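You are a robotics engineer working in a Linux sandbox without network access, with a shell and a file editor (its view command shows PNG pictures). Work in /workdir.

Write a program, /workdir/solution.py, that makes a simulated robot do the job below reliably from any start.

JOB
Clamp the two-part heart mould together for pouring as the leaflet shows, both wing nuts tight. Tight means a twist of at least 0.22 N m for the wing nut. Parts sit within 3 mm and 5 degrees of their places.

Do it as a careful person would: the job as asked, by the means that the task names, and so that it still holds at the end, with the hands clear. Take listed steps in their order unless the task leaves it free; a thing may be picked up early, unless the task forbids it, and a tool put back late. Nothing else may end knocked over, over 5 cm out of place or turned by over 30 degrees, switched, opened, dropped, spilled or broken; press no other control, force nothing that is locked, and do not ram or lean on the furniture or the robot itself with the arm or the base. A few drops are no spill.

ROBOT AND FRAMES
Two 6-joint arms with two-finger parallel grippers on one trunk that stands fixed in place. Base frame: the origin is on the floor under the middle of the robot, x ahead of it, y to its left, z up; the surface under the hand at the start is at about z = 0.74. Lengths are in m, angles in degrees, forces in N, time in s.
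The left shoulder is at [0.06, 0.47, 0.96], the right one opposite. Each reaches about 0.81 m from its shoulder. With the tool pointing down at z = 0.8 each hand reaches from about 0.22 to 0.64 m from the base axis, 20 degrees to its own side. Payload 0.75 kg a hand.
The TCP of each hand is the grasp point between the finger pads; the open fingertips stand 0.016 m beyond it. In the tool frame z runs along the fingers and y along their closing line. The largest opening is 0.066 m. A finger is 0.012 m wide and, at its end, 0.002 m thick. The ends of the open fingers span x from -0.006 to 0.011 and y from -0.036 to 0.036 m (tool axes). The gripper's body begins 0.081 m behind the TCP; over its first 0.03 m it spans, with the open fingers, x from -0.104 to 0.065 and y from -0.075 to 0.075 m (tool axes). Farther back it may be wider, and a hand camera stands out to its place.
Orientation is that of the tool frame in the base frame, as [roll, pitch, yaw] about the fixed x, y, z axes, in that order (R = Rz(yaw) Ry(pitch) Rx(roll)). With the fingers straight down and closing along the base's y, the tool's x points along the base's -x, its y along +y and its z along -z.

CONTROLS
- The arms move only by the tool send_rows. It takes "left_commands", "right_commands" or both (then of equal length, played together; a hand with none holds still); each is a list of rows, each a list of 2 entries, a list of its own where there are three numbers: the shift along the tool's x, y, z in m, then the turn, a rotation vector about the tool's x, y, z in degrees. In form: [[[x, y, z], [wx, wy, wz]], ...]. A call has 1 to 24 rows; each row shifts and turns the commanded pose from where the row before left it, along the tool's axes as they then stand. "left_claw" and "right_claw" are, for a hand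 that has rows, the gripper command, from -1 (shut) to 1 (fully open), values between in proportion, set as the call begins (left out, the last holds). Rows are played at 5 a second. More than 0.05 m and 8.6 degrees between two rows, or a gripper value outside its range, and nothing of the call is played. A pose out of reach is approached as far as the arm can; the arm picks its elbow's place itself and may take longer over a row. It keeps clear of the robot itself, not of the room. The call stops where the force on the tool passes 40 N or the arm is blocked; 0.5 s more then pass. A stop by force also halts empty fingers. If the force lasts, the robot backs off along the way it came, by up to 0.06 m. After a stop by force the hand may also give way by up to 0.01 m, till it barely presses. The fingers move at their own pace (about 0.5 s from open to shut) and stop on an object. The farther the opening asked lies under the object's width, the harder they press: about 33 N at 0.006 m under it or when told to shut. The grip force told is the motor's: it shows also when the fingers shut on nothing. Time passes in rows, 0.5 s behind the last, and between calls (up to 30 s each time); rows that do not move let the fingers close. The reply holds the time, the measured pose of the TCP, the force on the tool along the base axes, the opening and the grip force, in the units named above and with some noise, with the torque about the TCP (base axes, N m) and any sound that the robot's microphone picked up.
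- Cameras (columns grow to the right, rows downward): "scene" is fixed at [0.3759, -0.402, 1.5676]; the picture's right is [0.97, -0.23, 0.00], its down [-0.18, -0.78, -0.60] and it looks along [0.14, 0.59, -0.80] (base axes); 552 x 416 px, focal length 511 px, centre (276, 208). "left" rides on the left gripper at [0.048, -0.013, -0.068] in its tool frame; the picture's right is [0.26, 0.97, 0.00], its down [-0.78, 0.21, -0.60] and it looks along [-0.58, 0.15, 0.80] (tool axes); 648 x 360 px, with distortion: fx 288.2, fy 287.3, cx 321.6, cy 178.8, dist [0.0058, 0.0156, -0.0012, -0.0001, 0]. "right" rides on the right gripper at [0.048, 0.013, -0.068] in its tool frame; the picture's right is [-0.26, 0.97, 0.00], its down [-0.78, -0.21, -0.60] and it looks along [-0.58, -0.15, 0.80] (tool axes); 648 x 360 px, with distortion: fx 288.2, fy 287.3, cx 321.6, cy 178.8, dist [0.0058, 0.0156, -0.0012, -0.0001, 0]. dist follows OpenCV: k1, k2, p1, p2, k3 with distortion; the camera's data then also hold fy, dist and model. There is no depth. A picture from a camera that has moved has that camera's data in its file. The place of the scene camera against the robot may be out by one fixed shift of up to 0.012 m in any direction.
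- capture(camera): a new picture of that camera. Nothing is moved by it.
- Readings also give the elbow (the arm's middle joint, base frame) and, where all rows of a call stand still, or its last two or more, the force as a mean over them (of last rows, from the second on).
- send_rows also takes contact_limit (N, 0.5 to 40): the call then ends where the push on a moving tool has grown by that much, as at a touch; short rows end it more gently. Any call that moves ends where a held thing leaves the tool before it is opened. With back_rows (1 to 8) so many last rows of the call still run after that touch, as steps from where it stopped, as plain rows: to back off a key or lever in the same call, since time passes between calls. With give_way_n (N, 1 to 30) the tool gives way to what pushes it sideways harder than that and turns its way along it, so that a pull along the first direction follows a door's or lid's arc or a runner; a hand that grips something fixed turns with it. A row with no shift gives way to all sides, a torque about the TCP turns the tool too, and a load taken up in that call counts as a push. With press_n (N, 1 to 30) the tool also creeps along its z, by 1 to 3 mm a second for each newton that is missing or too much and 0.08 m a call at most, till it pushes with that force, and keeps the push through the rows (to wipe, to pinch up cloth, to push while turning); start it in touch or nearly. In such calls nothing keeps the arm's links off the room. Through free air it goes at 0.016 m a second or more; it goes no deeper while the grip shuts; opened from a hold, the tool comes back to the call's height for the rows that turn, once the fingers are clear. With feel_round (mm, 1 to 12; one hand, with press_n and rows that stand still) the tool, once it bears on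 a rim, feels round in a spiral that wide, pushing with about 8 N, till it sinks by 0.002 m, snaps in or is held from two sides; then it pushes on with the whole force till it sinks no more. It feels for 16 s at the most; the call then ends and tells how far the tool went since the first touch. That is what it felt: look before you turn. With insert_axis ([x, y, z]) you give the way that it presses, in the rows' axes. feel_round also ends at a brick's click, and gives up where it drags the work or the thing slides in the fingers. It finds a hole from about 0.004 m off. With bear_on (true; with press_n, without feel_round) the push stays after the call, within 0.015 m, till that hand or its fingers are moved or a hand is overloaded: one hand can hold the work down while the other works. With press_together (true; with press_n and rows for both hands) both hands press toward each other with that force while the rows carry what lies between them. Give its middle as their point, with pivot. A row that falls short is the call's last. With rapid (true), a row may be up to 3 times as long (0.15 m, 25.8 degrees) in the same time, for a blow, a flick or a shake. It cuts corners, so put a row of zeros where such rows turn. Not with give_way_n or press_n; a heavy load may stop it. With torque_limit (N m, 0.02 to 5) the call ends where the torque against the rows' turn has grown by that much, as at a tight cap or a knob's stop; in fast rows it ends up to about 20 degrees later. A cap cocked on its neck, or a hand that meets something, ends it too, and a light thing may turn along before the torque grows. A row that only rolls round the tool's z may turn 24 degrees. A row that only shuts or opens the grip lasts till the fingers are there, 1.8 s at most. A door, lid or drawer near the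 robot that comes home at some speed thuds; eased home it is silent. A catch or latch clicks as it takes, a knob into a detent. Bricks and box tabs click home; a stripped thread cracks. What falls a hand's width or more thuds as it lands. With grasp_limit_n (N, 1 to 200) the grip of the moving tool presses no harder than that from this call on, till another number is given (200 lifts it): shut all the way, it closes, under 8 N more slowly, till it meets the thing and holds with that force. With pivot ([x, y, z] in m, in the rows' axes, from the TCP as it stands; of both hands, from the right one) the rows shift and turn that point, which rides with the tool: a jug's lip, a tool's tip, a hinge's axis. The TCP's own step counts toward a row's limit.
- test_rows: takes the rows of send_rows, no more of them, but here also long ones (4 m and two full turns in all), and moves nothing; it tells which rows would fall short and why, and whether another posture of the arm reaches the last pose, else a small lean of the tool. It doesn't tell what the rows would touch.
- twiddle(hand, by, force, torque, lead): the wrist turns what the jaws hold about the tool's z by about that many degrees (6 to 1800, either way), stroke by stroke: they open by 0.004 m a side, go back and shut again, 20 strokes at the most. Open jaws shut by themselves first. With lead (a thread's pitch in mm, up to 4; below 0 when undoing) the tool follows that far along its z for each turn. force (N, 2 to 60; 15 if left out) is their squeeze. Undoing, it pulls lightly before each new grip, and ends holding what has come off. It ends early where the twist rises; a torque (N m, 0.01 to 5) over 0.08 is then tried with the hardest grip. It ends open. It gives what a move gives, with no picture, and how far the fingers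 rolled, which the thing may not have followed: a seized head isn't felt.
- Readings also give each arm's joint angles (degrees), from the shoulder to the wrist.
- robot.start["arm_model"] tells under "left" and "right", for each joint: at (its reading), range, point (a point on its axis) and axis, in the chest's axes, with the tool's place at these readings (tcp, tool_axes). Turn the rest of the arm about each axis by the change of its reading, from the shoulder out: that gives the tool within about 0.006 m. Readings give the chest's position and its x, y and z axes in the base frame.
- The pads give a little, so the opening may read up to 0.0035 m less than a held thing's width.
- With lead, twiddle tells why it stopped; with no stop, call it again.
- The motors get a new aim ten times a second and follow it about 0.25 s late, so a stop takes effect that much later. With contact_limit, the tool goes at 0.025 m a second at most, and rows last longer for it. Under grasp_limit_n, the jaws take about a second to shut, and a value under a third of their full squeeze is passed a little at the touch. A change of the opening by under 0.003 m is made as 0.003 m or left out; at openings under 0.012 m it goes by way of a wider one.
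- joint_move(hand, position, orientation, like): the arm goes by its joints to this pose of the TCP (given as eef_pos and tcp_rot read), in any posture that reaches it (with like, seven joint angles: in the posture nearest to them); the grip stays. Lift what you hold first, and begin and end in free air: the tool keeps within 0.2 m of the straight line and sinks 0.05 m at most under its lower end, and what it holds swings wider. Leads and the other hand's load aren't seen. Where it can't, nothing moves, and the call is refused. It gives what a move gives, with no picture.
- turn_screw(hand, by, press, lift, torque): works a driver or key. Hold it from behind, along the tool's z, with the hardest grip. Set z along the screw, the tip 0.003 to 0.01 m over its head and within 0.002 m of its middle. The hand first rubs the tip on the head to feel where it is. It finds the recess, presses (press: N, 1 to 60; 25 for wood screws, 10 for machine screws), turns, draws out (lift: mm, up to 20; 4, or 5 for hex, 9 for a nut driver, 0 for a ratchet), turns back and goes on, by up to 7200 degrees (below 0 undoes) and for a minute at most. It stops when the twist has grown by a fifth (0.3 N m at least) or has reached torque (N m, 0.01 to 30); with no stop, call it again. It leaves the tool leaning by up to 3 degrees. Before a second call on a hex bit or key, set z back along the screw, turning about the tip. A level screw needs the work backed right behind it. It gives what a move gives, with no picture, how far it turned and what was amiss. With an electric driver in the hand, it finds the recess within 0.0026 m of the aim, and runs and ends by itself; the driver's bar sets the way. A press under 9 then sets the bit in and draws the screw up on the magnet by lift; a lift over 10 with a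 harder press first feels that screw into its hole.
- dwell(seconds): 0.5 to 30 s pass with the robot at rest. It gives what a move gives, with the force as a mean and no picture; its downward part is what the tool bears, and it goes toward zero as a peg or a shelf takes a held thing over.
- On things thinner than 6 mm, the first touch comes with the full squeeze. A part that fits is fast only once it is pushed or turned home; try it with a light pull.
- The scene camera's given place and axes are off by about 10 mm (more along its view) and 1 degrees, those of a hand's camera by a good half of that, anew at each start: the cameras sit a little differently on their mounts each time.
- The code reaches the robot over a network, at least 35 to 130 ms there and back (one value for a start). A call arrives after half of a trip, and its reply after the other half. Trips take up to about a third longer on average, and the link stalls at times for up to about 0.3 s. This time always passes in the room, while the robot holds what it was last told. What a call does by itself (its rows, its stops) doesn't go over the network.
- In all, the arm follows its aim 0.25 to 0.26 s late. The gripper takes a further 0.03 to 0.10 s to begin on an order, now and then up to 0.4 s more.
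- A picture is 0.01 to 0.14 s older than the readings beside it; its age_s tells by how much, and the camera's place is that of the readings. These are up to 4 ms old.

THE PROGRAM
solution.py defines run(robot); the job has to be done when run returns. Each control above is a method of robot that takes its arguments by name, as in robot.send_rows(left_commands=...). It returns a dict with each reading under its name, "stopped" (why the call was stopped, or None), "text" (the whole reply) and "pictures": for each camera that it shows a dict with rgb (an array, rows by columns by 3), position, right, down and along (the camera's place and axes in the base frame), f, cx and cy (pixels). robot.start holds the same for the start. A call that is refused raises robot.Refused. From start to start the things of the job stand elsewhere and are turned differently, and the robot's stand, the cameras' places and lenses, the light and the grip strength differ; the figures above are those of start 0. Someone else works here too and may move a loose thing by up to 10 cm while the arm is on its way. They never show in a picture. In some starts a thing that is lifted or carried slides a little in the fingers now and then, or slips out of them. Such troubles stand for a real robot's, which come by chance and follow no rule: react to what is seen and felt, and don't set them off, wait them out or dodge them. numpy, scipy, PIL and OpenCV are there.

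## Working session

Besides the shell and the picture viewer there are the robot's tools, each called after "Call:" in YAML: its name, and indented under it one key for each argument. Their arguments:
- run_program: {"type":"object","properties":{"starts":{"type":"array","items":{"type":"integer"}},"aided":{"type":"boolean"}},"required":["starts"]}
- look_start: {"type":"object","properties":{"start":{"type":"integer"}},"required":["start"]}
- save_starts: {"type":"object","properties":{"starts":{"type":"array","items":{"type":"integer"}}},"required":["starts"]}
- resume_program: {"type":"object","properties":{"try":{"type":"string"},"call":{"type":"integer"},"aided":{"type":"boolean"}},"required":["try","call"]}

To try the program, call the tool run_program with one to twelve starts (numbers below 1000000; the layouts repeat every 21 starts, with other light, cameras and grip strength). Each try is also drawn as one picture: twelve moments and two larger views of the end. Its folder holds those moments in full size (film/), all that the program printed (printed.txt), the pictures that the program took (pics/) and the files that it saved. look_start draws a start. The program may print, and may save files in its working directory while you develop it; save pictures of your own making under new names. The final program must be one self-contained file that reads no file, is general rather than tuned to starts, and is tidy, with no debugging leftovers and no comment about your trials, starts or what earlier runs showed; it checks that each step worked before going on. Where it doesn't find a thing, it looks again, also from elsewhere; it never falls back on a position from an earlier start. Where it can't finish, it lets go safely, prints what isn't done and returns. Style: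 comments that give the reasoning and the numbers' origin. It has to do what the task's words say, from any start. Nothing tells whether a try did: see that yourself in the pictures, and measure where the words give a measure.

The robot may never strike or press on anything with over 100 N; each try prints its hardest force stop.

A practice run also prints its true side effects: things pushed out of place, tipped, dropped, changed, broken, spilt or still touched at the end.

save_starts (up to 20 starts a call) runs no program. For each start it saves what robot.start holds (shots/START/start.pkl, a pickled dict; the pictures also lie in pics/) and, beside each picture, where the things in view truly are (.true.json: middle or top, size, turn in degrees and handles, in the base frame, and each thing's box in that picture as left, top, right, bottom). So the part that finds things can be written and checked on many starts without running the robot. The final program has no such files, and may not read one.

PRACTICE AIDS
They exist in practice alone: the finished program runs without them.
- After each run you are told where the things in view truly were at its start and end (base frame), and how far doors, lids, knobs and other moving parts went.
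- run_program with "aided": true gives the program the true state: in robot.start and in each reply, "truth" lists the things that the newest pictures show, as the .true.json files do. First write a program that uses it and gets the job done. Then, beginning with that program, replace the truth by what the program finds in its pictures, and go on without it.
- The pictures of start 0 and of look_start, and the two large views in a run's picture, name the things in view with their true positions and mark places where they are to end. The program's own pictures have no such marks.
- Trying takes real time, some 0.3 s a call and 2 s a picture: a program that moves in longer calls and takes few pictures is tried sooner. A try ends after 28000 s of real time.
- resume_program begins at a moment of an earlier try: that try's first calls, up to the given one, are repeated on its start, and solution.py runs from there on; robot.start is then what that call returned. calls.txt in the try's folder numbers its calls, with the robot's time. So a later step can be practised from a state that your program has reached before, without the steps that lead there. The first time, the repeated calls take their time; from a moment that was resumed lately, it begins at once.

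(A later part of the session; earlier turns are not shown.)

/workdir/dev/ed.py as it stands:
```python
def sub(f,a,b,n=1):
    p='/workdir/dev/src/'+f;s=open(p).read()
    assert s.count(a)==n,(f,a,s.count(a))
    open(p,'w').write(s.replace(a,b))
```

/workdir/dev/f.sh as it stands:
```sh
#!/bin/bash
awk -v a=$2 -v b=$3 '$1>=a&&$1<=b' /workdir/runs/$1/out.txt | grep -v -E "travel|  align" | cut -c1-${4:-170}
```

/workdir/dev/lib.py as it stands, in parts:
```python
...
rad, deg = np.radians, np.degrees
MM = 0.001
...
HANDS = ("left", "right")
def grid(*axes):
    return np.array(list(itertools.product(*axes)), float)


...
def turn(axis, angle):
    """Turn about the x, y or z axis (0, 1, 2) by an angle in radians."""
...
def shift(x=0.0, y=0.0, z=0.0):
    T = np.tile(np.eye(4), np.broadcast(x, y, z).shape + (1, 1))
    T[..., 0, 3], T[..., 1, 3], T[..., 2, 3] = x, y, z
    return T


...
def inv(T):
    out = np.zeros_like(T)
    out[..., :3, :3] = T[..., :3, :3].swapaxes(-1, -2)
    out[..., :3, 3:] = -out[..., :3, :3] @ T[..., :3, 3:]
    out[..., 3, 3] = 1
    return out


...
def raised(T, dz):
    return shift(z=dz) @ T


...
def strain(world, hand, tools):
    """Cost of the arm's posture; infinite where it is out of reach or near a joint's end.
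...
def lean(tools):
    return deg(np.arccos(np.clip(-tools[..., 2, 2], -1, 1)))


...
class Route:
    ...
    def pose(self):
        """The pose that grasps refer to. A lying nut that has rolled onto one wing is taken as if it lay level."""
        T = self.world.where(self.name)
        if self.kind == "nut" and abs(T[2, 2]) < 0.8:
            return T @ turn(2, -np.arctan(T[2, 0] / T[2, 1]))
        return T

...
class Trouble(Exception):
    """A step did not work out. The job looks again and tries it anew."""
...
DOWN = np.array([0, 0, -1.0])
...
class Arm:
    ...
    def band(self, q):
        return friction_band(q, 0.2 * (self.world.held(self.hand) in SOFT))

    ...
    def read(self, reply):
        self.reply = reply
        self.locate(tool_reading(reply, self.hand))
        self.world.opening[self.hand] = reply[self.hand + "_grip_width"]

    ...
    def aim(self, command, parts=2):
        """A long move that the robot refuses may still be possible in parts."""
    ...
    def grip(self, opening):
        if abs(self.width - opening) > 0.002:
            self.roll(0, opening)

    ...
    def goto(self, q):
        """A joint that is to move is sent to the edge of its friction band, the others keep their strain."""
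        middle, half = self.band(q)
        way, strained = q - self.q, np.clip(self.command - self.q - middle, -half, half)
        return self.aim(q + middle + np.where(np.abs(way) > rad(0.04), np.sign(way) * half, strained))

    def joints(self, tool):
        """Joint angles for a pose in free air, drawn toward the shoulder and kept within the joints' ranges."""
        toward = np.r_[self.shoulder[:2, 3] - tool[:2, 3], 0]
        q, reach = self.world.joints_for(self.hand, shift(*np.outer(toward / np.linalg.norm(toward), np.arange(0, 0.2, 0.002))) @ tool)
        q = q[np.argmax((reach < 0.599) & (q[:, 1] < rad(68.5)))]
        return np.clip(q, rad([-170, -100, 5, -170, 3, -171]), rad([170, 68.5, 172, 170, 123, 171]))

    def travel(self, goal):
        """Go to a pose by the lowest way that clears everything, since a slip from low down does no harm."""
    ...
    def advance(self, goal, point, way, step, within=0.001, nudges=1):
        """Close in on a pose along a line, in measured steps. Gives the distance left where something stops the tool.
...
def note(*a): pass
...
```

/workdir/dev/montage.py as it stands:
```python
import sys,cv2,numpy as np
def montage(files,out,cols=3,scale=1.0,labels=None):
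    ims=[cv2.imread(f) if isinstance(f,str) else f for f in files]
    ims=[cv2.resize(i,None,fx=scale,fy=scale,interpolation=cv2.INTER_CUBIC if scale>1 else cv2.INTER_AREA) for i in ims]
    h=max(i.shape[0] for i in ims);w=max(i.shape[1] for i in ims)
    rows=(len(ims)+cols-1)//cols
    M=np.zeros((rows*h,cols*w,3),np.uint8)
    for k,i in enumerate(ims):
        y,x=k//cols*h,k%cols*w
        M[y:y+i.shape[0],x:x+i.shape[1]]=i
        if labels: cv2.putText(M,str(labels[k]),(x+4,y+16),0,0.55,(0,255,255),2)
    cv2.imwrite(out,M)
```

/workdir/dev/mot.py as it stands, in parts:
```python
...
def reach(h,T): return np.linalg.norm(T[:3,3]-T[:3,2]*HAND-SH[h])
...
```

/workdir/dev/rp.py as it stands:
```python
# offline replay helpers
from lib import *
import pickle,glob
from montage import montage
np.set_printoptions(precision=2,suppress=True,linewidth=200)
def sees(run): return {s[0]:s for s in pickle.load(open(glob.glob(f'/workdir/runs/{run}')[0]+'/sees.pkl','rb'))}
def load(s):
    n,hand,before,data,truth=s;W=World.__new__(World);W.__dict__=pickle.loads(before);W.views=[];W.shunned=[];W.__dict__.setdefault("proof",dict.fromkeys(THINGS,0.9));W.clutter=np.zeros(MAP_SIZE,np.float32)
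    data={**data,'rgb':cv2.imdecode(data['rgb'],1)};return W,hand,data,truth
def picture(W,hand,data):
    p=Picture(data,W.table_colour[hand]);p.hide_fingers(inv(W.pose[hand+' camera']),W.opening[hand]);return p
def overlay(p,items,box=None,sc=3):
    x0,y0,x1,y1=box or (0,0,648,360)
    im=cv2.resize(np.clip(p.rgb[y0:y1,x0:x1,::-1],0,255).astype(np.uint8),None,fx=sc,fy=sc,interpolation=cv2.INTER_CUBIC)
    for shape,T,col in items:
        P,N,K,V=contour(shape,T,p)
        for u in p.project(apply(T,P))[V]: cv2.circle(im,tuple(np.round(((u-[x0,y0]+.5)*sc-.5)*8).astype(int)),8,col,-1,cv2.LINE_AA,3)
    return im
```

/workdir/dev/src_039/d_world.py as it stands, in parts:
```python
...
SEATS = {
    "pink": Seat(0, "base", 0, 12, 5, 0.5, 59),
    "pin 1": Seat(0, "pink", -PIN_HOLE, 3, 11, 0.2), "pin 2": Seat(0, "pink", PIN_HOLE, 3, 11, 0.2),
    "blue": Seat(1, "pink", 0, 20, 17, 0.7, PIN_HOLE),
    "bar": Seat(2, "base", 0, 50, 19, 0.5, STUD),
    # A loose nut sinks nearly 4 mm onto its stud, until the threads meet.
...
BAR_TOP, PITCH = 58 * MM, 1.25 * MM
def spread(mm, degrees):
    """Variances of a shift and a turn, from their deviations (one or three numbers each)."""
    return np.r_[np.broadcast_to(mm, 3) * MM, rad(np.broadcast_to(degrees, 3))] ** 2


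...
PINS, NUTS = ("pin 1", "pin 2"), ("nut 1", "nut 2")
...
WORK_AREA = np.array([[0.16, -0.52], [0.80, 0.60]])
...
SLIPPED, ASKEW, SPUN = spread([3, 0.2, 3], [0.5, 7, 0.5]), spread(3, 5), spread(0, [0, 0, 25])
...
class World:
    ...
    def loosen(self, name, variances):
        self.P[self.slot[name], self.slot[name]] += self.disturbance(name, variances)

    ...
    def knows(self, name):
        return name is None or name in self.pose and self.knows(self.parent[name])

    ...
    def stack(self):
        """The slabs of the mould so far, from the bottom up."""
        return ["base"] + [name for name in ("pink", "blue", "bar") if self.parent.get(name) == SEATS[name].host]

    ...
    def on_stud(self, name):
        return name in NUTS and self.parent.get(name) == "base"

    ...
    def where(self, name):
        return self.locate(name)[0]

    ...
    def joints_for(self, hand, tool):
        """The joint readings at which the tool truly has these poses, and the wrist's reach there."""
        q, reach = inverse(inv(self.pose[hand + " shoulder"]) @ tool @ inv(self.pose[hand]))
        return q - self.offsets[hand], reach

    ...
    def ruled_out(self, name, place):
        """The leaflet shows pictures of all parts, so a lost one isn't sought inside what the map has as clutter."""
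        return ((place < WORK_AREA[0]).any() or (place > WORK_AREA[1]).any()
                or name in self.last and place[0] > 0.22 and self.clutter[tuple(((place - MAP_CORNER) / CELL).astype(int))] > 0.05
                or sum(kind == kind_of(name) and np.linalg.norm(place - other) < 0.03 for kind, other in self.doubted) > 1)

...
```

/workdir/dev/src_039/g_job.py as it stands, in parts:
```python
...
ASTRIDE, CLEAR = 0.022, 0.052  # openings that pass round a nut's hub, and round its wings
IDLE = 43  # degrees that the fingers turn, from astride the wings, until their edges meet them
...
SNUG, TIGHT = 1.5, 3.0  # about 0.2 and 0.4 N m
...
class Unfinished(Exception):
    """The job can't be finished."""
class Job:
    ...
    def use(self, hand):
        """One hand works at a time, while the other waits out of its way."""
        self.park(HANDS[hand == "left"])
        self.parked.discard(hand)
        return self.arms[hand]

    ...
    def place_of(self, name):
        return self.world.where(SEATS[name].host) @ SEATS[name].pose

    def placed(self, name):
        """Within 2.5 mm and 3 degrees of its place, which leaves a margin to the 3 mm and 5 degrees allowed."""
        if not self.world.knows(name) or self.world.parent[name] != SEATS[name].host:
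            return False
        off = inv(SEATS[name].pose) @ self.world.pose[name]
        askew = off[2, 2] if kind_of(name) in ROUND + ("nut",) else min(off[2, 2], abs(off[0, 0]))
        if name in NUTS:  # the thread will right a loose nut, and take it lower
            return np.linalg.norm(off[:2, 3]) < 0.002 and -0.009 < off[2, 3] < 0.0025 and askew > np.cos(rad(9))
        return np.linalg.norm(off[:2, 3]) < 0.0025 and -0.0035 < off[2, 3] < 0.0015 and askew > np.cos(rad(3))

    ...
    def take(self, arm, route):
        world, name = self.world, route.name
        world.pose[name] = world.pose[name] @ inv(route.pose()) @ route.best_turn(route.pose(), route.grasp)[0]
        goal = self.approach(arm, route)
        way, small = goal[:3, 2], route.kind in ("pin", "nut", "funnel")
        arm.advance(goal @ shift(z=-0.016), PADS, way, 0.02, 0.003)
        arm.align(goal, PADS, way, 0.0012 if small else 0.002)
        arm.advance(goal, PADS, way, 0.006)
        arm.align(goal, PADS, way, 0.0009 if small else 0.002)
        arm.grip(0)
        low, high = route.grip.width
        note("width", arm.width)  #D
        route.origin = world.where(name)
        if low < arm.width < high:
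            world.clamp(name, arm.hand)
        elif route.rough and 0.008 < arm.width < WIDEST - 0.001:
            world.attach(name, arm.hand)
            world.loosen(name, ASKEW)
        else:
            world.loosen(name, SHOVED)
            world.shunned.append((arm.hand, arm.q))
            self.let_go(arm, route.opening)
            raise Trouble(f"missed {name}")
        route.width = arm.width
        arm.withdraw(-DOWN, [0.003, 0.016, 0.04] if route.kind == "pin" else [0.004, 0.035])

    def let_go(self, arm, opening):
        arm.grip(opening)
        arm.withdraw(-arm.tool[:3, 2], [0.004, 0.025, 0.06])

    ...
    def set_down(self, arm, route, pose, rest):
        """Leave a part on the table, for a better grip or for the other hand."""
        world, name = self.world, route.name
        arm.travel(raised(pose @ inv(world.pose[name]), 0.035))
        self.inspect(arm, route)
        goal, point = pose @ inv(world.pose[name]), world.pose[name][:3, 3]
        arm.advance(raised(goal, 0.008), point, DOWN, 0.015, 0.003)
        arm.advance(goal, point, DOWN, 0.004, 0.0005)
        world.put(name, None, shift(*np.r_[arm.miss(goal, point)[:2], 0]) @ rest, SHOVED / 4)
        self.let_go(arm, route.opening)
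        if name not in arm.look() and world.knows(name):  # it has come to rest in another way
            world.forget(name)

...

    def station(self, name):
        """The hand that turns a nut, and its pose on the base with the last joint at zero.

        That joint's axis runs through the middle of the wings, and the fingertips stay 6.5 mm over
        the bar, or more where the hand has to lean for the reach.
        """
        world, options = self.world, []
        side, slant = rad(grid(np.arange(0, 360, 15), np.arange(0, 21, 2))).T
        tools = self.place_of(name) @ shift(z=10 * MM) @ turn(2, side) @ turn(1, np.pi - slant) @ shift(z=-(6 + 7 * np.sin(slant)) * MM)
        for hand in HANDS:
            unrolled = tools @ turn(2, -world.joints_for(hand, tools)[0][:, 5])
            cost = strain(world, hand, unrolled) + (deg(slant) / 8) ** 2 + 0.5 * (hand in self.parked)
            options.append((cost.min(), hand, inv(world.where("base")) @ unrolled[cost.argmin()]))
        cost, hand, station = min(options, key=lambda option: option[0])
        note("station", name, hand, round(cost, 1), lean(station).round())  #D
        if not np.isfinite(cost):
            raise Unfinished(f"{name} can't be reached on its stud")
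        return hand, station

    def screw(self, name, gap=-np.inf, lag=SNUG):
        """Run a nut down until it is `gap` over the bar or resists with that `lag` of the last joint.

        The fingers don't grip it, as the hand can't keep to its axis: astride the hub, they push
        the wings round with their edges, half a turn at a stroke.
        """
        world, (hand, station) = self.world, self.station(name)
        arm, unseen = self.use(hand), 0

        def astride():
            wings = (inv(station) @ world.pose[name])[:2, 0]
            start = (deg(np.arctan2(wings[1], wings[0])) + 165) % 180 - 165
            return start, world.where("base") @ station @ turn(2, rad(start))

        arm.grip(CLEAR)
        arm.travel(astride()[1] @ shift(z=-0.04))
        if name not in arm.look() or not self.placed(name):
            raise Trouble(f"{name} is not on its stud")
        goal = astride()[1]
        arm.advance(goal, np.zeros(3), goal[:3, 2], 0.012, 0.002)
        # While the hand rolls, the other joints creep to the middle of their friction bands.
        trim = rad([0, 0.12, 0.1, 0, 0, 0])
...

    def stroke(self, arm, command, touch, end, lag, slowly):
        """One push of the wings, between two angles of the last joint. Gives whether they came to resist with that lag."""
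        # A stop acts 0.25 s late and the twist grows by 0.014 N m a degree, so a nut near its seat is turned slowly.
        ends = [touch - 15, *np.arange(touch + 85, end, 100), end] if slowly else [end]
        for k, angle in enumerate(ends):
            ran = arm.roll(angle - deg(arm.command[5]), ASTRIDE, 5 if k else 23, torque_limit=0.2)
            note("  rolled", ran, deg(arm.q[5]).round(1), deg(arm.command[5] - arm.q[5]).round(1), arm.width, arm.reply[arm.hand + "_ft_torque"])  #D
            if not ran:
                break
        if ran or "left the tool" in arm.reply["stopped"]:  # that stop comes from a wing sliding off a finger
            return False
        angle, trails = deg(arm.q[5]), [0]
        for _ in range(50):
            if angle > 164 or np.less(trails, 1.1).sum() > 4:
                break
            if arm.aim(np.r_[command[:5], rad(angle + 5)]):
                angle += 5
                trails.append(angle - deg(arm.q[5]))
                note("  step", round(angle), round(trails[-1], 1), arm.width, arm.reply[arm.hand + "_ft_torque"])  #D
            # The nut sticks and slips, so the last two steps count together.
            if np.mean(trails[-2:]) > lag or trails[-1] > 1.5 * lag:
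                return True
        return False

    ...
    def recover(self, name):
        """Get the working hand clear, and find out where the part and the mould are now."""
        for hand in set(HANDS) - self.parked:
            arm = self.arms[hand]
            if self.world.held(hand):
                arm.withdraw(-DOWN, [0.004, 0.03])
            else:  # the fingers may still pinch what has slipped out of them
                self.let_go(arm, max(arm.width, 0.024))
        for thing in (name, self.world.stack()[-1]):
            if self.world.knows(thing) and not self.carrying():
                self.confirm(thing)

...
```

```bash
cd /workdir/dev; cat t1.py; OMP_NUM_THREADS=1 timeout 500 python3 t1.py 2>&1 | cut -c1-200 | tail -120
```

```text
# all nut grasps: nut pose (tilt, roll), grasp, tip position in the tool at the grip, width
from rp import *
import re
for d in sorted(glob.glob('/workdir/runs/03[679]_start*')):
    run=d.split('/')[-1];L=open(d+'/out.txt').read().split('\n');ev=[];r=None
    for l in L:
        w=l.split()
        if len(w)>2 and w[1]=='route': r=l if w[2]=='nut' else None
        if len(w)>2 and w[1]=='see': ls=int(w[0])
        if len(w)>2 and w[1]=='width' and r: ev.append((ls,int(w[0]),float(w[2]),r))
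    if not ev: continue
    S=sees(run);log={e[0]:e for e in pickle.load(open(d+'/log.pkl','rb'))}
    for ls,n,wd,r in ev:
        w=r.split();name='nut '+w[3];hand=w[4]
        W,h,data,t=load(S[ls]);W.see(h,data)
        if not W.knows(name): continue
        T=W.where(name);rep=log[n-1][3]
        W.moved(h,inverse(inv(shift(.06,.47*SIDE[h],.96))@tool_reading(rep,h))[0])
        X=inv(W.where(h))@T;tips=apply(X,np.array([[19,0,15],[-19,0,15]])*MM)*1e3
        tips=tips[np.argsort(tips[:,1])]
        print(run,n,h[0],f'w {wd*1e3:4.1f} tilt {deg(np.arccos(T[2,2])):4.0f} roll {deg(np.arcsin(T[2,0])):3.0f} lean {lean(W.where(h)):3.0f}',w[6][0],'g',w[-1],tips[0].round(1),tips[1].round(1))
036_start115 257 r w 37.8 tilt   90 roll  -0 lean  25 F g 65.0 [  3.3 -18.1  11. ] [ 3.3 19.9 10.8]
036_start115 287 r w 37.4 tilt    0 roll   0 lean   0 F g 0.0 [  2.6 -19.4   9.5] [ 2.8 18.6  9.7]
036_start115 398 r w 37.8 tilt   90 roll   0 lean  25 F g 65.0 [  3.8 -19.1  11.8] [ 3.9 18.9 11.8]
036_start115 429 l w 37.4 tilt    0 roll   0 lean  15 F g 15.0 [  3.5 -19.8  11. ] [ 3.4 18.2 11. ]
036_start117 313 r w 37.7 tilt   90 roll   0 lean   0 F g 90.0 [  3.6 -18.4  10.7] [ 3.5 19.6 10.6]
036_start117 343 r w  0.0 tilt   90 roll  18 lean  45 F g 45.0 [ -0.7 -18.2   7. ] [ 7.7 17.8 15.8]
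036_start117 368 r w 36.8 tilt   91 roll -18 lean  46 F g 45.0 [  7.7 -17.3  15.9] [-0.8 18.7  7.4]
036_start125 304 r w 37.6 tilt   90 roll  -0 lean  15 F g 75.0 [  3.6 -18.4  10.7] [ 3.5 19.6 10.9]
036_start125 333 r w 37.6 tilt    0 roll  -0 lean  10 F g 10.0 [  3.1 -18.8  10.9] [ 3.2 19.2 10.7]
036_start125 437 r w 37.6 tilt   90 roll  -1 lean  30 F g 60.0 [  3.2 -19.6  11.7] [ 2.8 18.4 11.6]
036_start125 470 l w 37.4 tilt    0 roll   0 lean   0 F g 0.0 [  3.3 -19.   11. ] [ 3.2 19.  11. ]
037_start127 315 r w 37.4 tilt   90 roll   2 lean  30 F g 60.0 [  3.7 -18.9  12.3] [ 4.2 19.1 11. ]
037_start127 349 r w 37.4 tilt    0 roll  -0 lean   5 F g 5.0 [  3.8 -18.4   9.1] [ 3.7 19.6  8.9]
037_start127 457 l w 37.4 tilt   90 roll  -0 lean  15 F g 105.0 [  3.1 -18.9  10.9] [ 3.1 19.1 11. ]
037_start127 485 l w 36.2 tilt   90 roll  18 lean  25 F g 65.0 [  0.8 -18.5   6. ] [ 5.8 17.6 16.8]
037_start127 510 l w 37.4 tilt  117 roll   1 lean   2 F g 115.0 [  2.6 -19.   12.6] [ 2.4 18.9 13.3]
037_start127 538 l w 36.5 tilt   90 roll  18 lean  25 F g 65.0 [  0.4 -17.5   6.2] [ 5.6 18.6 16.8]
037_start127 568 l w 37.4 tilt    0 roll  -0 lean   0 F g 0.0 [  2.8 -19.2  10.4] [ 2.8 18.8 10.4]
037_start128 395 r w 37.4 tilt   90 roll  -0 lean  25 F g 65.0 [  4.  -19.3  11.1] [ 4.  18.7 11.1]
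037_start128 427 r w 37.4 tilt    0 roll   0 lean   0 F g 0.0 [  4.  -19.1   9.9] [ 3.8 18.9  9.9]
037_start128 532 r w 11.5 tilt   90 roll  -0 lean   0 T g 90.0 [-15.1   6.7   9.2] [22.9  6.8  9.1]
037_start128 597 r w 37.4 tilt  117 roll  -1 lean   2 F g 115.0 [  2.  -18.7  11.7] [ 2.6 19.3 12.5]
037_start128 625 r w  0.0 tilt   90 roll  19 lean  16 F g 75.0 [  2.2 -17.8   4.2] [ 5.3 18.3 15.8]
037_start128 658 r w 37.4 tilt    0 roll  -0 lean   0 F g 0.0 [  3.1 -18.6  10.4] [ 3.2 19.4 10.3]
037_start128 693 l w 37.4 tilt    0 roll  -0 lean   5 F g 5.0 [  2.7 -19.6  10.6] [ 2.9 18.4 10.6]
037_start129 381 r w 37.6 tilt   90 roll   0 lean  20 F g 70.0 [  3.7 -19.6  10.6] [ 3.6 18.4 10.7]
037_start129 411 r w 37.6 tilt    0 roll  -0 lean  15 F g 15.0 [  3.9 -19.   11.6] [ 3.9 19.  11.5]
037_start129 536 r w 37.6 tilt   90 roll  -0 lean  30 F g 60.0 [  3.2 -19.8  11.7] [ 3.4 18.2 11.8]
037_start129 566 l w 37.6 tilt    0 roll  -0 lean  15 F g 15.0 [  3.5 -18.9  10.8] [ 3.4 19.1 10.7]
037_start129 622 l w 37.6 tilt   13 roll   9 lean  22 F g 30.0 [  3.2 -19.4  11.1] [ 3.2 18.6 11.4]
037_start131 302 r w 37.4 tilt   90 roll  -0 lean  35 T g 124.0 [  8.8 -18.6  15.9] [ 2.5 18.6 11.5]
037_start131 336 r w 36.9 tilt   90 roll  18 lean  26 F g 65.0 [  0.9 -17.9   5.5] [ 5.9 18.2 16.2]
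037_start131 392 r w 37.7 tilt    0 roll   0 lean   0 F g 0.0 [  3.7 -19.3  11.1] [ 3.6 18.7 10.9]
037_start131 505 r w 37.7 tilt   90 roll   1 lean  26 F g 65.0 [  3.1 -18.2  10.7] [ 3.5 19.8 11. ]
037_start131 539 l w 37.7 tilt    0 roll   0 lean  15 F g 15.0 [  3.  -19.3  11.1] [ 3.1 18.7 11.1]
037_start133 367 r w 37.7 tilt   90 roll   0 lean  20 F g 70.0 [  3.2 -19.6  10.7] [ 3.5 18.4 10.9]
037_start133 398 r w 37.7 tilt    0 roll  -0 lean   0 F g 0.0 [  3.6 -18.7  11. ] [ 3.5 19.3 10.8]
037_start133 505 r w 11.0 tilt   90 roll   1 lean  20 T g 90.0 [-16.7  -7.4  18.1] [19.1 -7.4  5.4]
037_start136 264 r w 37.5 tilt   90 roll  -0 lean  25 F g 65.0 [  3.4 -18.7  10.9] [ 3.3 19.3 10.8]
037_start136 294 r w 37.5 tilt    0 roll  -0 lean   0 F g 0.0 [  3.9 -18.7  11.2] [ 3.9 19.3 11.2]
037_start136 402 r w 37.5 tilt   90 roll   1 lean  25 F g 65.0 [  3.3 -19.   11.4] [ 3.6 19.  11. ]
037_start136 440 l w 36.1 tilt    0 roll  -0 lean   5 F g 5.0 [  2.8 -20.2   5.5] [ 2.9 17.8  6.2]
037_start138 449 r w 37.5 tilt   90 roll  -0 lean   1 F g 90.0 [  3.  -19.   10.7] [ 3.  19.  10.4]
037_start138 477 r w  0.0 tilt   90 roll -18 lean  45 F g 45.0 [  7.4 -18.8  15.7] [-0.9 17.4  7.6]
037_start138 515 r w 37.5 tilt    0 roll   0 lean  30 F g 30.0 [  3.5 -18.3  11.1] [ 3.6 19.7 10.9]
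037_start138 644 r w 37.5 tilt   90 roll   0 lean  30 F g 60.0 [  2.5 -19.4  10.3] [ 2.7 18.6 10.1]
037_start138 683 l w 37.5 tilt    0 roll  -0 lean   5 F g 5.0 [  3.8 -19.1  10.6] [ 3.7 18.9 10.8]
037_start140 297 r w 37.7 tilt   90 roll  -0 lean  20 F g 70.0 [  3.1 -19.5  11. ] [ 3.2 18.5 11.1]
037_start140 327 r w 37.7 tilt    0 roll  -0 lean  20 F g 20.0 [  3.3 -18.2  10.7] [ 3.1 19.8 10.6]
037_start140 435 r w 37.7 tilt   90 roll   0 lean  15 F g 75.0 [  2.4 -19.   11.2] [ 2.4 19.  11.1]
037_start140 485 r w 37.7 tilt    0 roll  -0 lean  20 F g 20.0 [  3.3 -19.1  11.8] [ 3.1 18.9 11.8]
037_start142 597 r w 37.2 tilt   90 roll  -0 lean  25 T g 114.0 [  9.3 -18.8  13.8] [ 2.4 18.4 10. ]
037_start142 635 r w 36.3 tilt   91 roll  18 lean  26 F g 65.0 [  0.2 -17.7   5.2] [ 5.1 18.5 15.8]
037_start142 659 r w 37.5 tilt    0 roll   0 lean  15 F g 15.0 [  3.7 -18.6  10.4] [ 3.6 19.4 10.4]
037_start142 767 r w 37.5 tilt   90 roll   0 lean  45 F g 45.0 [  3.5 -19.2  10.4] [ 3.7 18.8 10.9]
037_start142 799 r w 37.5 tilt    0 roll  -0 lean   0 F g 0.0 [  3.3 -19.   10.8] [ 3.1 19.  10.9]
037_start144 336 l w 37.6 tilt   90 roll   1 lean  25 F g 65.0 [  2.8 -19.3  10. ] [ 3.  18.7 10.4]
037_start144 367 l w 37.6 tilt    0 roll  -0 lean   0 F g 0.0 [  3.1 -19.4  10. ] [ 2.9 18.6 10.1]
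037_start144 493 l w 37.6 tilt  117 roll   0 lean   2 F g 115.0 [  2.7 -19.6  12.8] [ 2.7 18.4 12.8]
037_start144 523 l w 36.5 tilt   90 roll  19 lean  26 F g 65.0 [  0.8 -18.4   5. ] [ 6.  17.6 16. ]
037_start144 597 l w 37.6 tilt    0 roll  -0 lean   0 F g 0.0 [  2.8 -19.   10.6] [ 2.7 19.  10.5]
037_start145 606 r w 37.7 tilt   90 roll   0 lean  25 F g 65.0 [  3.2 -18.3  10.7] [ 3.2 19.7 10.7]
037_start145 634 r w 37.7 tilt    0 roll   0 lean   0 F g 0.0 [  3.7 -19.2  10.9] [ 3.6 18.8 10.8]
037_start145 739 r w 37.7 tilt   90 roll  -0 lean  20 F g 70.0 [  2.7 -18.6  10.3] [ 2.5 19.4 10.1]
037_start145 762 r w 37.7 tilt    0 roll  -0 lean   0 F g 0.0 [  3.5 -19.3  11. ] [ 3.4 18.7 11. ]
039_start151 656 r w 37.7 tilt   90 roll   0 lean  15 F g 75.0 [  2.9 -19.7  10.8] [ 2.9 18.3 11. ]
039_start151 688 r w 37.7 tilt    0 roll  -0 lean   0 F g 0.0 [  3.6 -19.8  10.8] [ 3.4 18.2 11. ]
039_start151 801 r w 37.7 tilt   90 roll   0 lean  20 F g 70.0 [  2.9 -18.3  10.2] [ 2.9 19.7 10.5]
039_start151 836 r w 37.7 tilt    0 roll  -0 lean   0 F g 0.0 [  2.9 -19.2   7.9] [ 2.9 18.8  8. ]
039_start153 291 r w 37.5 tilt   90 roll  -1 lean  15 F g 75.0 [  3.9 -18.9  11.2] [ 3.6 19.1 11.5]
039_start153 322 r w 37.5 tilt    0 roll   0 lean   0 F g 0.0 [  3.1 -18.3  10.4] [ 3.  19.7 10.4]
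039_start153 429 r w 37.5 tilt   90 roll  -0 lean  30 F g 60.0 [  3.4 -19.7  10.9] [ 3.5 18.3 11. ]
039_start153 461 l w 37.5 tilt    0 roll  -0 lean   5 F g 5.0 [  3.2 -19.1  10.1] [ 3.2 18.9 10.2]
039_start155 367 r w 37.5 tilt   90 roll   0 lean  35 F g 55.0 [  3.  -19.7  10.2] [ 3.3 18.3 10.6]
039_start155 399 r w 37.5 tilt    0 roll  -0 lean  15 F g 15.0 [  3.4 -18.8  11.5] [ 3.3 19.2 11.5]
039_start155 510 r w 37.5 tilt   90 roll  -0 lean  15 F g 75.0 [  2.9 -19.6   9.3] [ 2.9 18.4  9.2]
039_start155 539 r w 37.5 tilt    0 roll  -0 lean   5 F g 5.0 [  2.4 -18.6  10.4] [ 2.6 19.4 10.3]
039_start156 373 r w 37.7 tilt   90 roll   0 lean  36 F g 55.0 [  4.  -18.9  10.2] [ 4.1 19.1 10.6]
039_start156 406 r w 37.7 tilt    0 roll  -0 lean   0 F g 0.0 [  3.5 -19.   11. ] [ 3.5 19.  11. ]
039_start156 515 l w 37.7 tilt   90 roll   0 lean  30 F g 60.0 [  2.5 -18.7  10.3] [ 2.7 19.3 10.4]
039_start156 549 r w 37.7 tilt    0 roll   0 lean  10 F g 10.0 [  3.  -19.5  11.3] [ 2.9 18.5 11.4]
039_start160 460 r w 37.7 tilt   90 roll   0 lean  25 F g 65.0 [  3.6 -19.6  11.6] [ 3.5 18.4 11.7]
039_start160 491 r w 37.7 tilt    0 roll  -0 lean  15 F g 15.0 [  3.4 -18.7  11.4] [ 3.5 19.2 11.3]
039_start160 599 r w 37.7 tilt   90 roll   0 lean  20 F g 70.0 [  3.4 -18.9  10.8] [ 3.2 19.1 10.9]
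039_start160 633 l w 37.7 tilt    0 roll   0 lean  15 F g 15.0 [  3.5 -19.6  10.6] [ 3.4 18.4 10.7]
039_start160 859 l w 37.4 tilt    1 roll   0 lean  45 T g 46.0 [ -0.5 -18.5  15.6] [ 4.8 18.7 10. ]
039_start162 346 r w 37.7 tilt   90 roll  -0 lean   5 F g 95.0 [  3.8 -18.9  11.1] [ 3.8 19.1 11.1]
039_start162 374 r w  0.0 tilt   90 roll -18 lean  25 F g 65.0 [  5.4 -17.8  15.9] [ 0.4 18.3  4.9]
039_start162 404 r w 37.7 tilt    0 roll  -0 lean   0 F g 0.0 [  3.  -18.4   9.8] [ 3.  19.6  9.8]
039_start162 509 r w 37.7 tilt   90 roll   0 lean  25 F g 65.0 [  3.6 -18.9  10.8] [ 3.6 19.1 11.1]
039_start162 541 r w 37.7 tilt    0 roll  -0 lean   0 F g 0.0 [  3.1 -18.5   9.1] [ 3.3 19.5  9.1]
039_start164 406 r w 37.8 tilt   90 roll  -1 lean  30 F g 60.0 [  3.8 -19.3  10.6] [ 3.5 18.7 11.4]
039_start164 440 r w 37.6 tilt    0 roll  -0 lean   5 F g 5.0 [  3.6 -18.2  10.5] [ 3.4 19.8 10.6]
039_start164 548 r w 37.8 tilt   90 roll  -0 lean  25 F g 65.0 [  3.1 -18.8  10.3] [ 3.  19.2 10.6]
039_start164 581 l w 37.6 tilt    0 roll   0 lean  10 F g 10.0 [  3.4 -18.7  11.4] [ 3.6 19.3 11.6]
039_start166 381 r w 38.0 tilt   90 roll   0 lean  25 F g 65.0 [  3.  -19.4  11.1] [ 3.  18.6 11.1]
039_start166 406 r w  0.0 tilt   91 roll -20 lean  31 F g 60.0 [  6.6 -17.9   6.3] [ 0.1 17.8 17.4]
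039_start166 435 r w 37.6 tilt    0 roll  -0 lean   0 F g 0.0 [  3.2 -19.5  10.6] [ 3.3 18.5 10.6]
039_start166 548 r w 38.0 tilt   90 roll  -1 lean  20 F g 70.0 [  3.9 -19.9   9.1] [ 4.  18.1  8.6]
039_start166 580 r w 37.6 tilt    0 roll  -0 lean   0 F g 0.0 [  3.4 -18.8  10.6] [ 3.5 19.2 10.6]
039_start167 300 r w 37.7 tilt   90 roll  -0 lean  15 F g 75.0 [  3.1 -19.3  10.9] [ 3.2 18.7 11.1]
039_start167 329 r w 37.7 tilt    0 roll  -0 lean  10 F g 10.0 [  2.6 -19.1  11.3] [ 2.6 18.9 11.3]
039_start167 435 r w 37.7 tilt   90 roll  -1 lean  30 F g 60.0 [  3.2 -19.2  11.8] [ 2.9 18.8 11.4]
039_start167 469 l w 37.7 tilt    0 roll   0 lean   0 F g 0.0 [  2.8 -19.   11.2] [ 2.7 19.  11.1]
039_start168 372 l w 37.7 tilt   90 roll  -0 lean  20 F g 70.0 [  3.7 -19.   10.7] [ 3.7 19.  10.5]
039_start168 401 l w 37.7 tilt    0 roll   0 lean  15 F g 15.0 [  3.4 -19.5  10.9] [ 3.3 18.5 11. ]
039_start168 516 r w 31.4 tilt   90 roll  -0 lean  30 T g 111.0 [ -0.6 -13.1   9. ] [21.8 14.9 21.5]
039_start168 550 r w 37.7 tilt  117 roll   0 lean   2 F g 115.0 [  3.9 -19.1  12.4] [ 3.7 18.9 12.2]
039_start168 581 l w 36.3 tilt   90 roll  18 lean  25 F g 65.0 [  0.7 -17.3   5.2] [ 5.9 18.7 16.1]
039_start168 610 l w 37.7 tilt    0 roll  -0 lean   0 F g 0.0 [  3.1 -18.8  10.7] [ 3.1 19.2 10.6]
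039_start175 336 r w 37.5 tilt   90 roll   0 lean  20 F g 70.0 [  2.7 -19.1  10.5] [ 3.  18.9 10.5]
039_start175 367 r w 37.5 tilt    0 roll  -0 lean   0 F g 0.0 [  2.9 -18.5  10.4] [ 2.9 19.5 10.2]
039_start175 476 r w 31.4 tilt   90 roll   1 lean  20 T g 104.0 [ 22.5 -13.3  18.2] [-2.  14.6  9.9]
039_start175 508 r w 37.0 tilt   90 roll -19 lean  25 F g 65.0 [  5.8 -17.5  16.6] [ 0.5 18.5  5.6]
039_start179 346 r w 37.7 tilt   90 roll   0 lean  15 F g 75.0 [  3.8 -19.   11.1] [ 3.9 19.  11.2]
039_start179 378 r w 37.7 tilt    0 roll  -0 lean   5 F g 5.0 [  3.9 -19.3  10.4] [ 3.8 18.7 10.4]
039_start179 483 r w 37.7 tilt   90 roll  -0 lean  30 F g 120.0 [  3.2 -18.5  11.1] [ 3.4 19.5 10.7]
039_start179 521 r w 37.6 tilt  117 roll  -0 lean   2 F g 115.0 [  3.1 -19.9  12.4] [ 3.2 18.1 12.7]
039_start179 549 r w 36.5 tilt   90 roll  18 lean  25 F g 65.0 [  1.2 -17.6   5.6] [ 6.2 18.5 16.5]
039_start179 588 r w 37.7 tilt    0 roll  -0 lean   0 F g 0.0 [  3.  -18.6  10. ] [ 3.1 19.4  9.9]
```

```bash
cd /workdir/runs; grep -h -o -E "TROUBLE.*" 03[4-9]_start*/out.txt | cut -c1-60 | sed -E 's/ [12] / /' | sort | uniq -c | sort -rn; grep -l "out of reach" 03[0-9]_start*/out.txt
```

```text
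     20 TROUBLE pin does not show
     15 TROUBLE nut is out of reach
     13 TROUBLE nut does not show
     11 TROUBLE nut slipped out
     11 TROUBLE nut is not where it was
     11 TROUBLE blue does not show
      8 TROUBLE bar slipped out
      6 TROUBLE pink does not show
      6 TROUBLE pin has moved
      6 TROUBLE pin does not go in
      5 TROUBLE missed nut 2
      5 TROUBLE funnel does not go in
      4 TROUBLE nut has shifted in the fingers
      4 TROUBLE missed nut 1
      4 TROUBLE blue does not go in
      4 TROUBLE bar is out of reach
      3 TROUBLE pin is out of reach
      3 TROUBLE pin is not where it was
      3 TROUBLE nut is not on its stud
      2 TROUBLE pink slipped out
      2 TROUBLE pink is not where it was
      2 TROUBLE nut has moved
      2 TROUBLE joint_move was refused: it found no way there; nothi
      2 TROUBLE funnel is out of reach
      2 TROUBLE funnel is not where it was
      2 TROUBLE blue is not where it was
      2 TROUBLE bar is not where it was
      1 TROUBLE stopped in row (left hand): the force on the tool 
      1 TROUBLE stopped (right hand): the held thing left the tool; 
      1 TROUBLE stopped (left hand): the held thing left the tool; t
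      1 TROUBLE stopped (left hand): the force on the tool passed it
      1 TROUBLE missed pin 2
      1 TROUBLE missed pin 1
      1 TROUBLE funnel slipped out
      1 TROUBLE funnel has shifted in the fingers
      1 TROUBLE blue slipped out
      1 TROUBLE bar does not show
034_start12/out.txt
035_start0/out.txt
035_start14/out.txt
036_start106/out.txt
036_start117/out.txt
037_start126/out.txt
039_start175/out.txt
```

```bash
cd /workdir/runs; for r in 034_start12 035_start0 035_start14 036_start106 036_start117 037_start126 039_start175; do echo "## $r"; grep -E "TROUBLE|found|END|UNFIN" $r/out.txt | grep -B3 -A1 -m2 "out of reach" | cut -c1-100; done; cd /workdir/dev; ./f.sh 039_start175 505 560 200; cat rp.py | head -50
```

```text
## 034_start12
 244 TROUBLE pin 2 does not show
 254 TROUBLE pin 2 does not show
 280 TROUBLE missed pin 2
 286 TROUBLE pin 2 is out of reach
 286 END t=288.9 real=394
## 035_start0
 328 TROUBLE bar does not show
 340 TROUBLE bar is not where it was
 392 TROUBLE bar slipped out
 405 TROUBLE bar is out of reach
 415 TROUBLE bar is out of reach
 424 TROUBLE bar is out of reach
## 035_start14
 249 REFUSED it found no way there; nothing moved [-42.48  35.59  62.35  -6.82  53.77   6.61] {'hand
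 303 TROUBLE nut 1 slipped out
 724 TROUBLE funnel slipped out
 762 TROUBLE funnel is out of reach
 764 TROUBLE funnel is not where it was
 798 TROUBLE funnel is out of reach
 800 TROUBLE funnel is not where it was
## 036_start106
 442 TROUBLE nut 2 does not show
 448 TROUBLE nut 2 is not where it was
 451 TROUBLE nut 2 is out of reach
 458 TROUBLE nut 2 is out of reach
 548 TROUBLE nut 2 is out of reach
## 036_start117
 391 TROUBLE nut 1 slipped out
 392 REFUSED it found no way there; nothing moved [ 35.2   49.84  65.09  44.18  43.86 113.04] {'hand
 392 REFUSED it found no way there; nothing moved [ 35.2   49.84  65.09  44.18  43.86 113.04] {'hand
 414 TROUBLE nut 1 is out of reach
 513 TROUBLE bar slipped out
## 037_start126
  17   found base 0.83 [0.49 0.14 0.74]
  17   found blue 0.99 [0.56 0.32 0.74]
 236 TROUBLE pin 1 does not go in
 313 TROUBLE pin 1 is out of reach
 322   found blue 0.94 [0.56 0.32 0.74]
--
 364 TROUBLE pin 1 is not where it was
 398   found pin 1 0.6 [ 0.57 -0.03  0.76]
 402 TROUBLE pin 1 does not show
 413 TROUBLE pin 1 is out of reach
 446   found pin 1 0.68 [ 0.53 -0.19  0.76]
## 039_start175
 288 REFUSED it found no way there; nothing moved [ 29.35  46.59  41.46   9.43  70.61 148.96] {'hand
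 521 TROUBLE nut 2 slipped out
 596   found nut 2 0.61 [ 0.43 -0.4   0.75]
 596 TROUBLE nut 2 is out of reach
 606   found nut 2 0.81 [ 0.43 -0.4   0.75]
 606 TROUBLE nut 2 is out of reach
 739   found nut 2 0.8 [ 0.43 -0.4   0.75]
 507   advance [(2.3, 3.7, 8.0), (0.9, 1.8, 3.1), (-0.3, 0.4, 0.1)]
 508 width 0.037
 512   see r nut 2^:0.86/111[ 0.9  1.1  0.6 -0.1 -0.3]
 512 destination [ 0.47 -0.41  0.74] False
 516   see r block!:0.00/32 nut 2^:0.83/85[ 1.1  0.7  0.2 -0.6 -0.4]
 518   advance [(0.1, -0.2, 12.1), (0.1, -0.1, 0.4)]
 521 STOP stopped (right hand): the held thing left the tool; the commanded pose is now the measured one
 521 TROUBLE nut 2 slipped out
 529   see r base:0.87/42[ 0.6  0.5 -0.1  0.1  0.1]
 532   see r block:0.99/108 funnel:0.93/150
 535   see r base:0.80/37[ 0.6  0.5 -0.1  0.1  0.1] pink!:0.21/29 blue:0.53/96 bar:0.91/190 block:0.91/19 funnel:0.96/133 nut 1:0.78/29
 538   see r base:0.85/38[ 0.6  0.5 -0.1  0.1  0.1] bar:0.86/37 block:1.00/175
 541   see r base:0.97/44[ 0.6  0.5 -0.1  0.1  0.1] pink:0.66/36 blue:0.93/95 bar:0.89/99 block:0.94/141 funnel:0.95/51 nut 1:0.84/24
 545   see l base:0.70/53[ 0.6  0.5 -0.1  0.1  0.1] pink!:0.16/25 blue:0.99/48 bar:0.83/142 nut 1:0.63/29
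 548   see l base:0.67/37[ 0.6  0.5 -0.1  0.1  0.1] bar:0.81/46 block:0.96/68 funnel!:0.00/11
 551   see l pink!:0.00/30 blue:0.99/34 bar:0.99/35
 555   see r base!:0.59/23 pink!:0.00/33 blue:0.58/76 bar:0.87/105 block:0.97/57
 558   see r base:0.87/27[ 0.6  0.5 -0.1  0.1  0.1] pink!:0.11/54 blue!:0.43/127 bar:0.91/173 nut 1:0.87/32
# offline replay helpers
from lib import *
import pickle,glob
from montage import montage
np.set_printoptions(precision=2,suppress=True,linewidth=200)
def sees(run): return {s[0]:s for s in pickle.load(open(glob.glob(f'/workdir/runs/{run}')[0]+'/sees.pkl','rb'))}
def load(s):
    n,hand,before,data,truth=s;W=World.__new__(World);W.__dict__=pickle.loads(before);W.views=[];W.shunned=[];W.__dict__.setdefault("proof",dict.fromkeys(THINGS,0.9));W.clutter=np.zeros(MAP_SIZE,np.float32)
    data={**data,'rgb':cv2.imdecode(data['rgb'],1)};return W,hand,data,truth
def picture(W,hand,data):
    p=Picture(data,W.table_colour[hand]);p.hide_fingers(inv(W.pose[hand+' camera']),W.opening[hand]);return p
def overlay(p,items,box=None,sc=3):
    x0,y0,x1,y1=box or (0,0,648,360)
    im=cv2.resize(np.clip(p.rgb[y0:y1,x0:x1,::-1],0,255).astype(np.uint8),None,fx=sc,fy=sc,interpolation=cv2.INTER_CUBIC)
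    for shape,T,col in items:
        P,N,K,V=contour(shape,T,p)
        for u in p.project(apply(T,P))[V]: cv2.circle(im,tuple(np.round(((u-[x0,y0]+.5)*sc-.5)*8).astype(int)),8,col,-1,cv2.LINE_AA,3)
    return im
```

```bash
cd /workdir/dev; cat > e1.py <<'EOF'
from ed import sub
G='src/g_job.py'
s=open(G).read()
a=s.index("    def station(self, name):");b=s.index("    def stroke(self")
new='''    def station(self, name):
        """The hand that turns a nut, and its pose on the base for a seated nut, with the last joint at zero.

        That joint's axis runs through the middle of the wings, and the fingertips stay 7 mm over
        the bar, or more where the hand has to lean for the reach.
        """
        world, options = self.world, []
        side, slant = rad(grid(np.arange(0, 360, 15), np.arange(0, 21, 2))).T
        tools = self.place_of(name) @ shift(z=10 * MM) @ turn(2, side) @ turn(1, np.pi - slant) @ shift(z=-(6 + 12 * np.sin(slant)) * MM)
        for hand in HANDS:
            unrolled = tools @ turn(2, -world.joints_for(hand, tools)[0][:, 5])
            cost = strain(world, hand, unrolled) + (deg(slant) / 8) ** 2 + 0.5 * (hand in self.parked)
            options.append((cost.min(), hand, inv(world.where("base")) @ unrolled[cost.argmin()]))
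        cost, hand, station = min(options, key=lambda option: option[0])
        note("station", name, hand, round(cost, 1), lean(station).round())  #D
        if not np.isfinite(cost):
            raise Unfinished(f"{name} can't be reached on its stud")
        return hand, station

    def screw(self, name, gap=-np.inf, lag=SNUG):
        """Run a nut down until it is `gap` over the bar or resists with that `lag` of the last joint.

        The fingers don't grip it, as the hand can't keep to its axis: astride the hub, they push
        the wings round with their edges, half a turn at a stroke.
        """
        world, (hand, station) = self.world, self.station(name)
        arm, mould = self.use(hand), world.where("base")[:2, 3]

        def astride(least=-165):
            """The nut's height over the bar, and the last joint's angle and the hand's pose astride its wings."""
            height, wings = world.pose[name][2, 3] - BAR_TOP, (inv(station) @ world.pose[name])[:2, 0]
            start = (deg(np.arctan2(wings[1], wings[0])) - least) % 180 + least
            return height, start, world.where("base") @ raised(station, 0.7 * height) @ turn(2, rad(start))

        def look():
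            shown = name in arm.look()
            if not self.placed(name) or np.linalg.norm(world.where("base")[:2, 3] - mould) > 0.012:
                raise Trouble(f"{name} has moved")
            return shown

        arm.grip(CLEAR)
        arm.travel(astride()[2] @ shift(z=-0.04))
        if not look():
            raise Trouble(f"{name} does not show")
        goal = astride()[2]
        arm.advance(goal, np.zeros(3), goal[:3, 2], 0.012, 0.002)
        # While the hand rolls, the other joints creep to the middle of their friction bands. The trim learns where that is.
        trim, rolled, unseen = rad([0, 0.12, 0.1, 0, 0, 0]), False, 0
        for _ in range(40):
            q = arm.joints(astride()[2])
            if not rolled:
                arm.goto(q)
            command = q + arm.band(q)[0] + trim
            arm.aim(command)
            trim[:5] = np.clip(trim + 0.3 * rolled * (q - arm.q), -rad(0.6), rad(0.6))[:5]
            unseen = 0 if look() else unseen + 1
            height, start, goal = astride(deg(arm.q[5]) - 90)
            miss = arm.miss(goal, np.zeros(3))
            astray = max(np.linalg.norm(miss[:3]) / 0.003, np.linalg.norm(miss[3:]) / rad(20))
            note("stroke", round(start), "gap", round(height / MM, 2), miss[:3] / MM, round(astray, 1), unseen)  #D
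            if unseen > 3 or astray > 2 and not rolled:
                raise Trouble(f"the fingers aren't astride {name}")
            if astray > 1 and rolled:
                rolled = False
                continue
            way = min((height - gap) / PITCH * 360, 180, 165 - IDLE - start)
            if way < 40:
                break
            resists, rolled = self.stroke(arm, command, start + IDLE, start + IDLE + way, lag, height < 0.0015), True
            turned = max(deg(arm.q[5]) - start - IDLE, 0)
            world.pose[name] = raised(world.pose[name], -min(PITCH * turned / 360, height + 0.3 * MM)) @ turn(2, -rad(turned))
            world.loosen(name, SPUN / 16)
            if not np.allclose(arm.command[:5], command[:5]) or resists:  # a stop has cleared the command
                arm.aim(np.r_[command[:5], arm.q[5] - rad(10)])
            if resists and height < 0.003:
                break
            if resists:
                raise Trouble(f"{name} binds on its way down")
            arm.grip(CLEAR)
        else:
            raise Trouble(f"{name} does not go down")
        self.let_go(arm, CLEAR)

'''
open(G,'w').write(s[:a]+new+s[b:])
sub(G,'''        if name in NUTS:  # the thread will right a loose nut, and take it lower
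            return np.linalg.norm(off[:2, 3]) < 0.002 and -0.009 < off[2, 3] < 0.0025 and askew > np.cos(rad(9))
''','''        if name in NUTS:  # the thread will right a loose nut, and holds one that is lower
            return off[2, 3] < -0.002 or np.linalg.norm(off[:2, 3]) < 0.002 and off[2, 3] < 0.0025 and askew > np.cos(rad(9))
''')
sub(G,'''        for thing in (name, self.world.stack()[-1]):
''','''        if self.world.on_stud(name):  # the count of its turns may be out
            self.world.loosen(name, spread([0, 0, 1.5], 0))
        for thing in (name, self.world.stack()[-1]):
''')
# rolled nuts, set-down
sub(G,'''        way, small = goal[:3, 2], route.kind in ("pin", "nut", "funnel")
''','''        way, small = goal[:3, 2], route.kind in ("pin", "nut", "funnel")
        # A wing that has rolled down onto the table is only caught with the fingertips right down on it.
        goal = raised(goal, -0.007 * abs(world.where(name)[2, 0]) * (route.kind == "nut"))
''')
sub(G,'''        arm.advance(goal, point, DOWN, 0.004, 0.0005)
''','''        arm.advance(goal, point, DOWN, 0.004, 0.001 if name in NUTS else 0.0005, nudges=name not in NUTS)  # a push would flip a nut out
''')
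W='src/d_world.py'
sub(W,'''        """The leaflet shows pictures of all parts, so a lost one isn't sought inside what the map has as clutter."""
        return ((place < WORK_AREA[0]).any() or (place > WORK_AREA[1]).any()
''','''        """Where a loose thing isn't sought. The leaflet, which is clutter on the map, has pictures of all parts, and a nut at a stud isn't loose."""
        studs = [(self.where("base") @ SEATS[nut].pose)[:2, 3] for nut in NUTS if name in NUTS and self.knows("base")]
        return ((place < WORK_AREA[0]).any() or (place > WORK_AREA[1]).any() or any(np.linalg.norm(place - stud) < 0.011 for stud in studs)
''')
EOF
python3 e1.py; grep -n "def ruled_out" -A8 src/d_world.py
```

```text
414:    def ruled_out(self, name, place):
415-        """The leaflet shows pictures of all parts, so a lost one isn't sought inside what the map has as clutter."""
416-        return ((place < WORK_AREA[0]).any() or (place > WORK_AREA[1]).any()
417-                or name in self.last and place[0] > 0.22 and self.clutter[tuple(((place - MAP_CORNER) / CELL).astype(int))] > 0.05
418-                or sum(kind == kind_of(name) and np.linalg.norm(place - other) < 0.03 for kind, other in self.doubted) > 1)
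419-
420-    def lying(self, picture, camera, name):
421-        """The likeliest ways in which a thing may lie at the unexplained patches of its colour."""
422-        kind, shape, eye, guesses = kind_of(name), shape_of(name), self.where(camera), []Traceback (most recent call last):
  File "/workdir/dev/e1.py", line 90, in <module>
    sub(G,'''        if name in NUTS:  # the thread will right a loose nut, and take it lower
    ~~~^^^^^^^^^^^^^^^^^^^^^^^^^^^^^^^^^^^^^^^^^^^^^^^^^^^^^^^^^^^^^^^^^^^^^^^^^^^^^^^^^^^^^^
                return np.linalg.norm(off[:2, 3]) < 0.002 and -0.009 < off[2, 3] < 0.0025 and askew > np.cos(rad(9))
                ^^^^^^^^^^^^^^^^^^^^^^^^^^^^^^^^^^^^^^^^^^^^^^^^^^^^^^^^^^^^^^^^^^^^^^^^^^^^^^^^^^^^^^^^^^^^^^^^^^^^
    ''','''        if name in NUTS:  # the thread will right a loose nut, and holds one that is lower
    ^^^^^^^^^^^^^^^^^^^^^^^^^^^^^^^^^^^^^^^^^^^^^^^^^^^^^^^^^^^^^^^^^^^^^^^^^^^^^^^^^^^^^^^^^^^^^^^^^
                return off[2, 3] < -0.002 or np.linalg.norm(off[:2, 3]) < 0.002 and off[2, 3] < 0.0025 and askew > np.cos(rad(9))
                ^^^^^^^^^^^^^^^^^^^^^^^^^^^^^^^^^^^^^^^^^^^^^^^^^^^^^^^^^^^^^^^^^^^^^^^^^^^^^^^^^^^^^^^^^^^^^^^^^^^^^^^^^^^^^^^^^
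    ''')
    ^^^^
  File "/workdir/dev/ed.py", line 2, in sub
    p='/workdir/dev/src/'+f;s=open(p).read()
                              ~~~~^^^
FileNotFoundError: [Errno 2] No such file or directory: '/workdir/dev/src/src/g_job.py'
```

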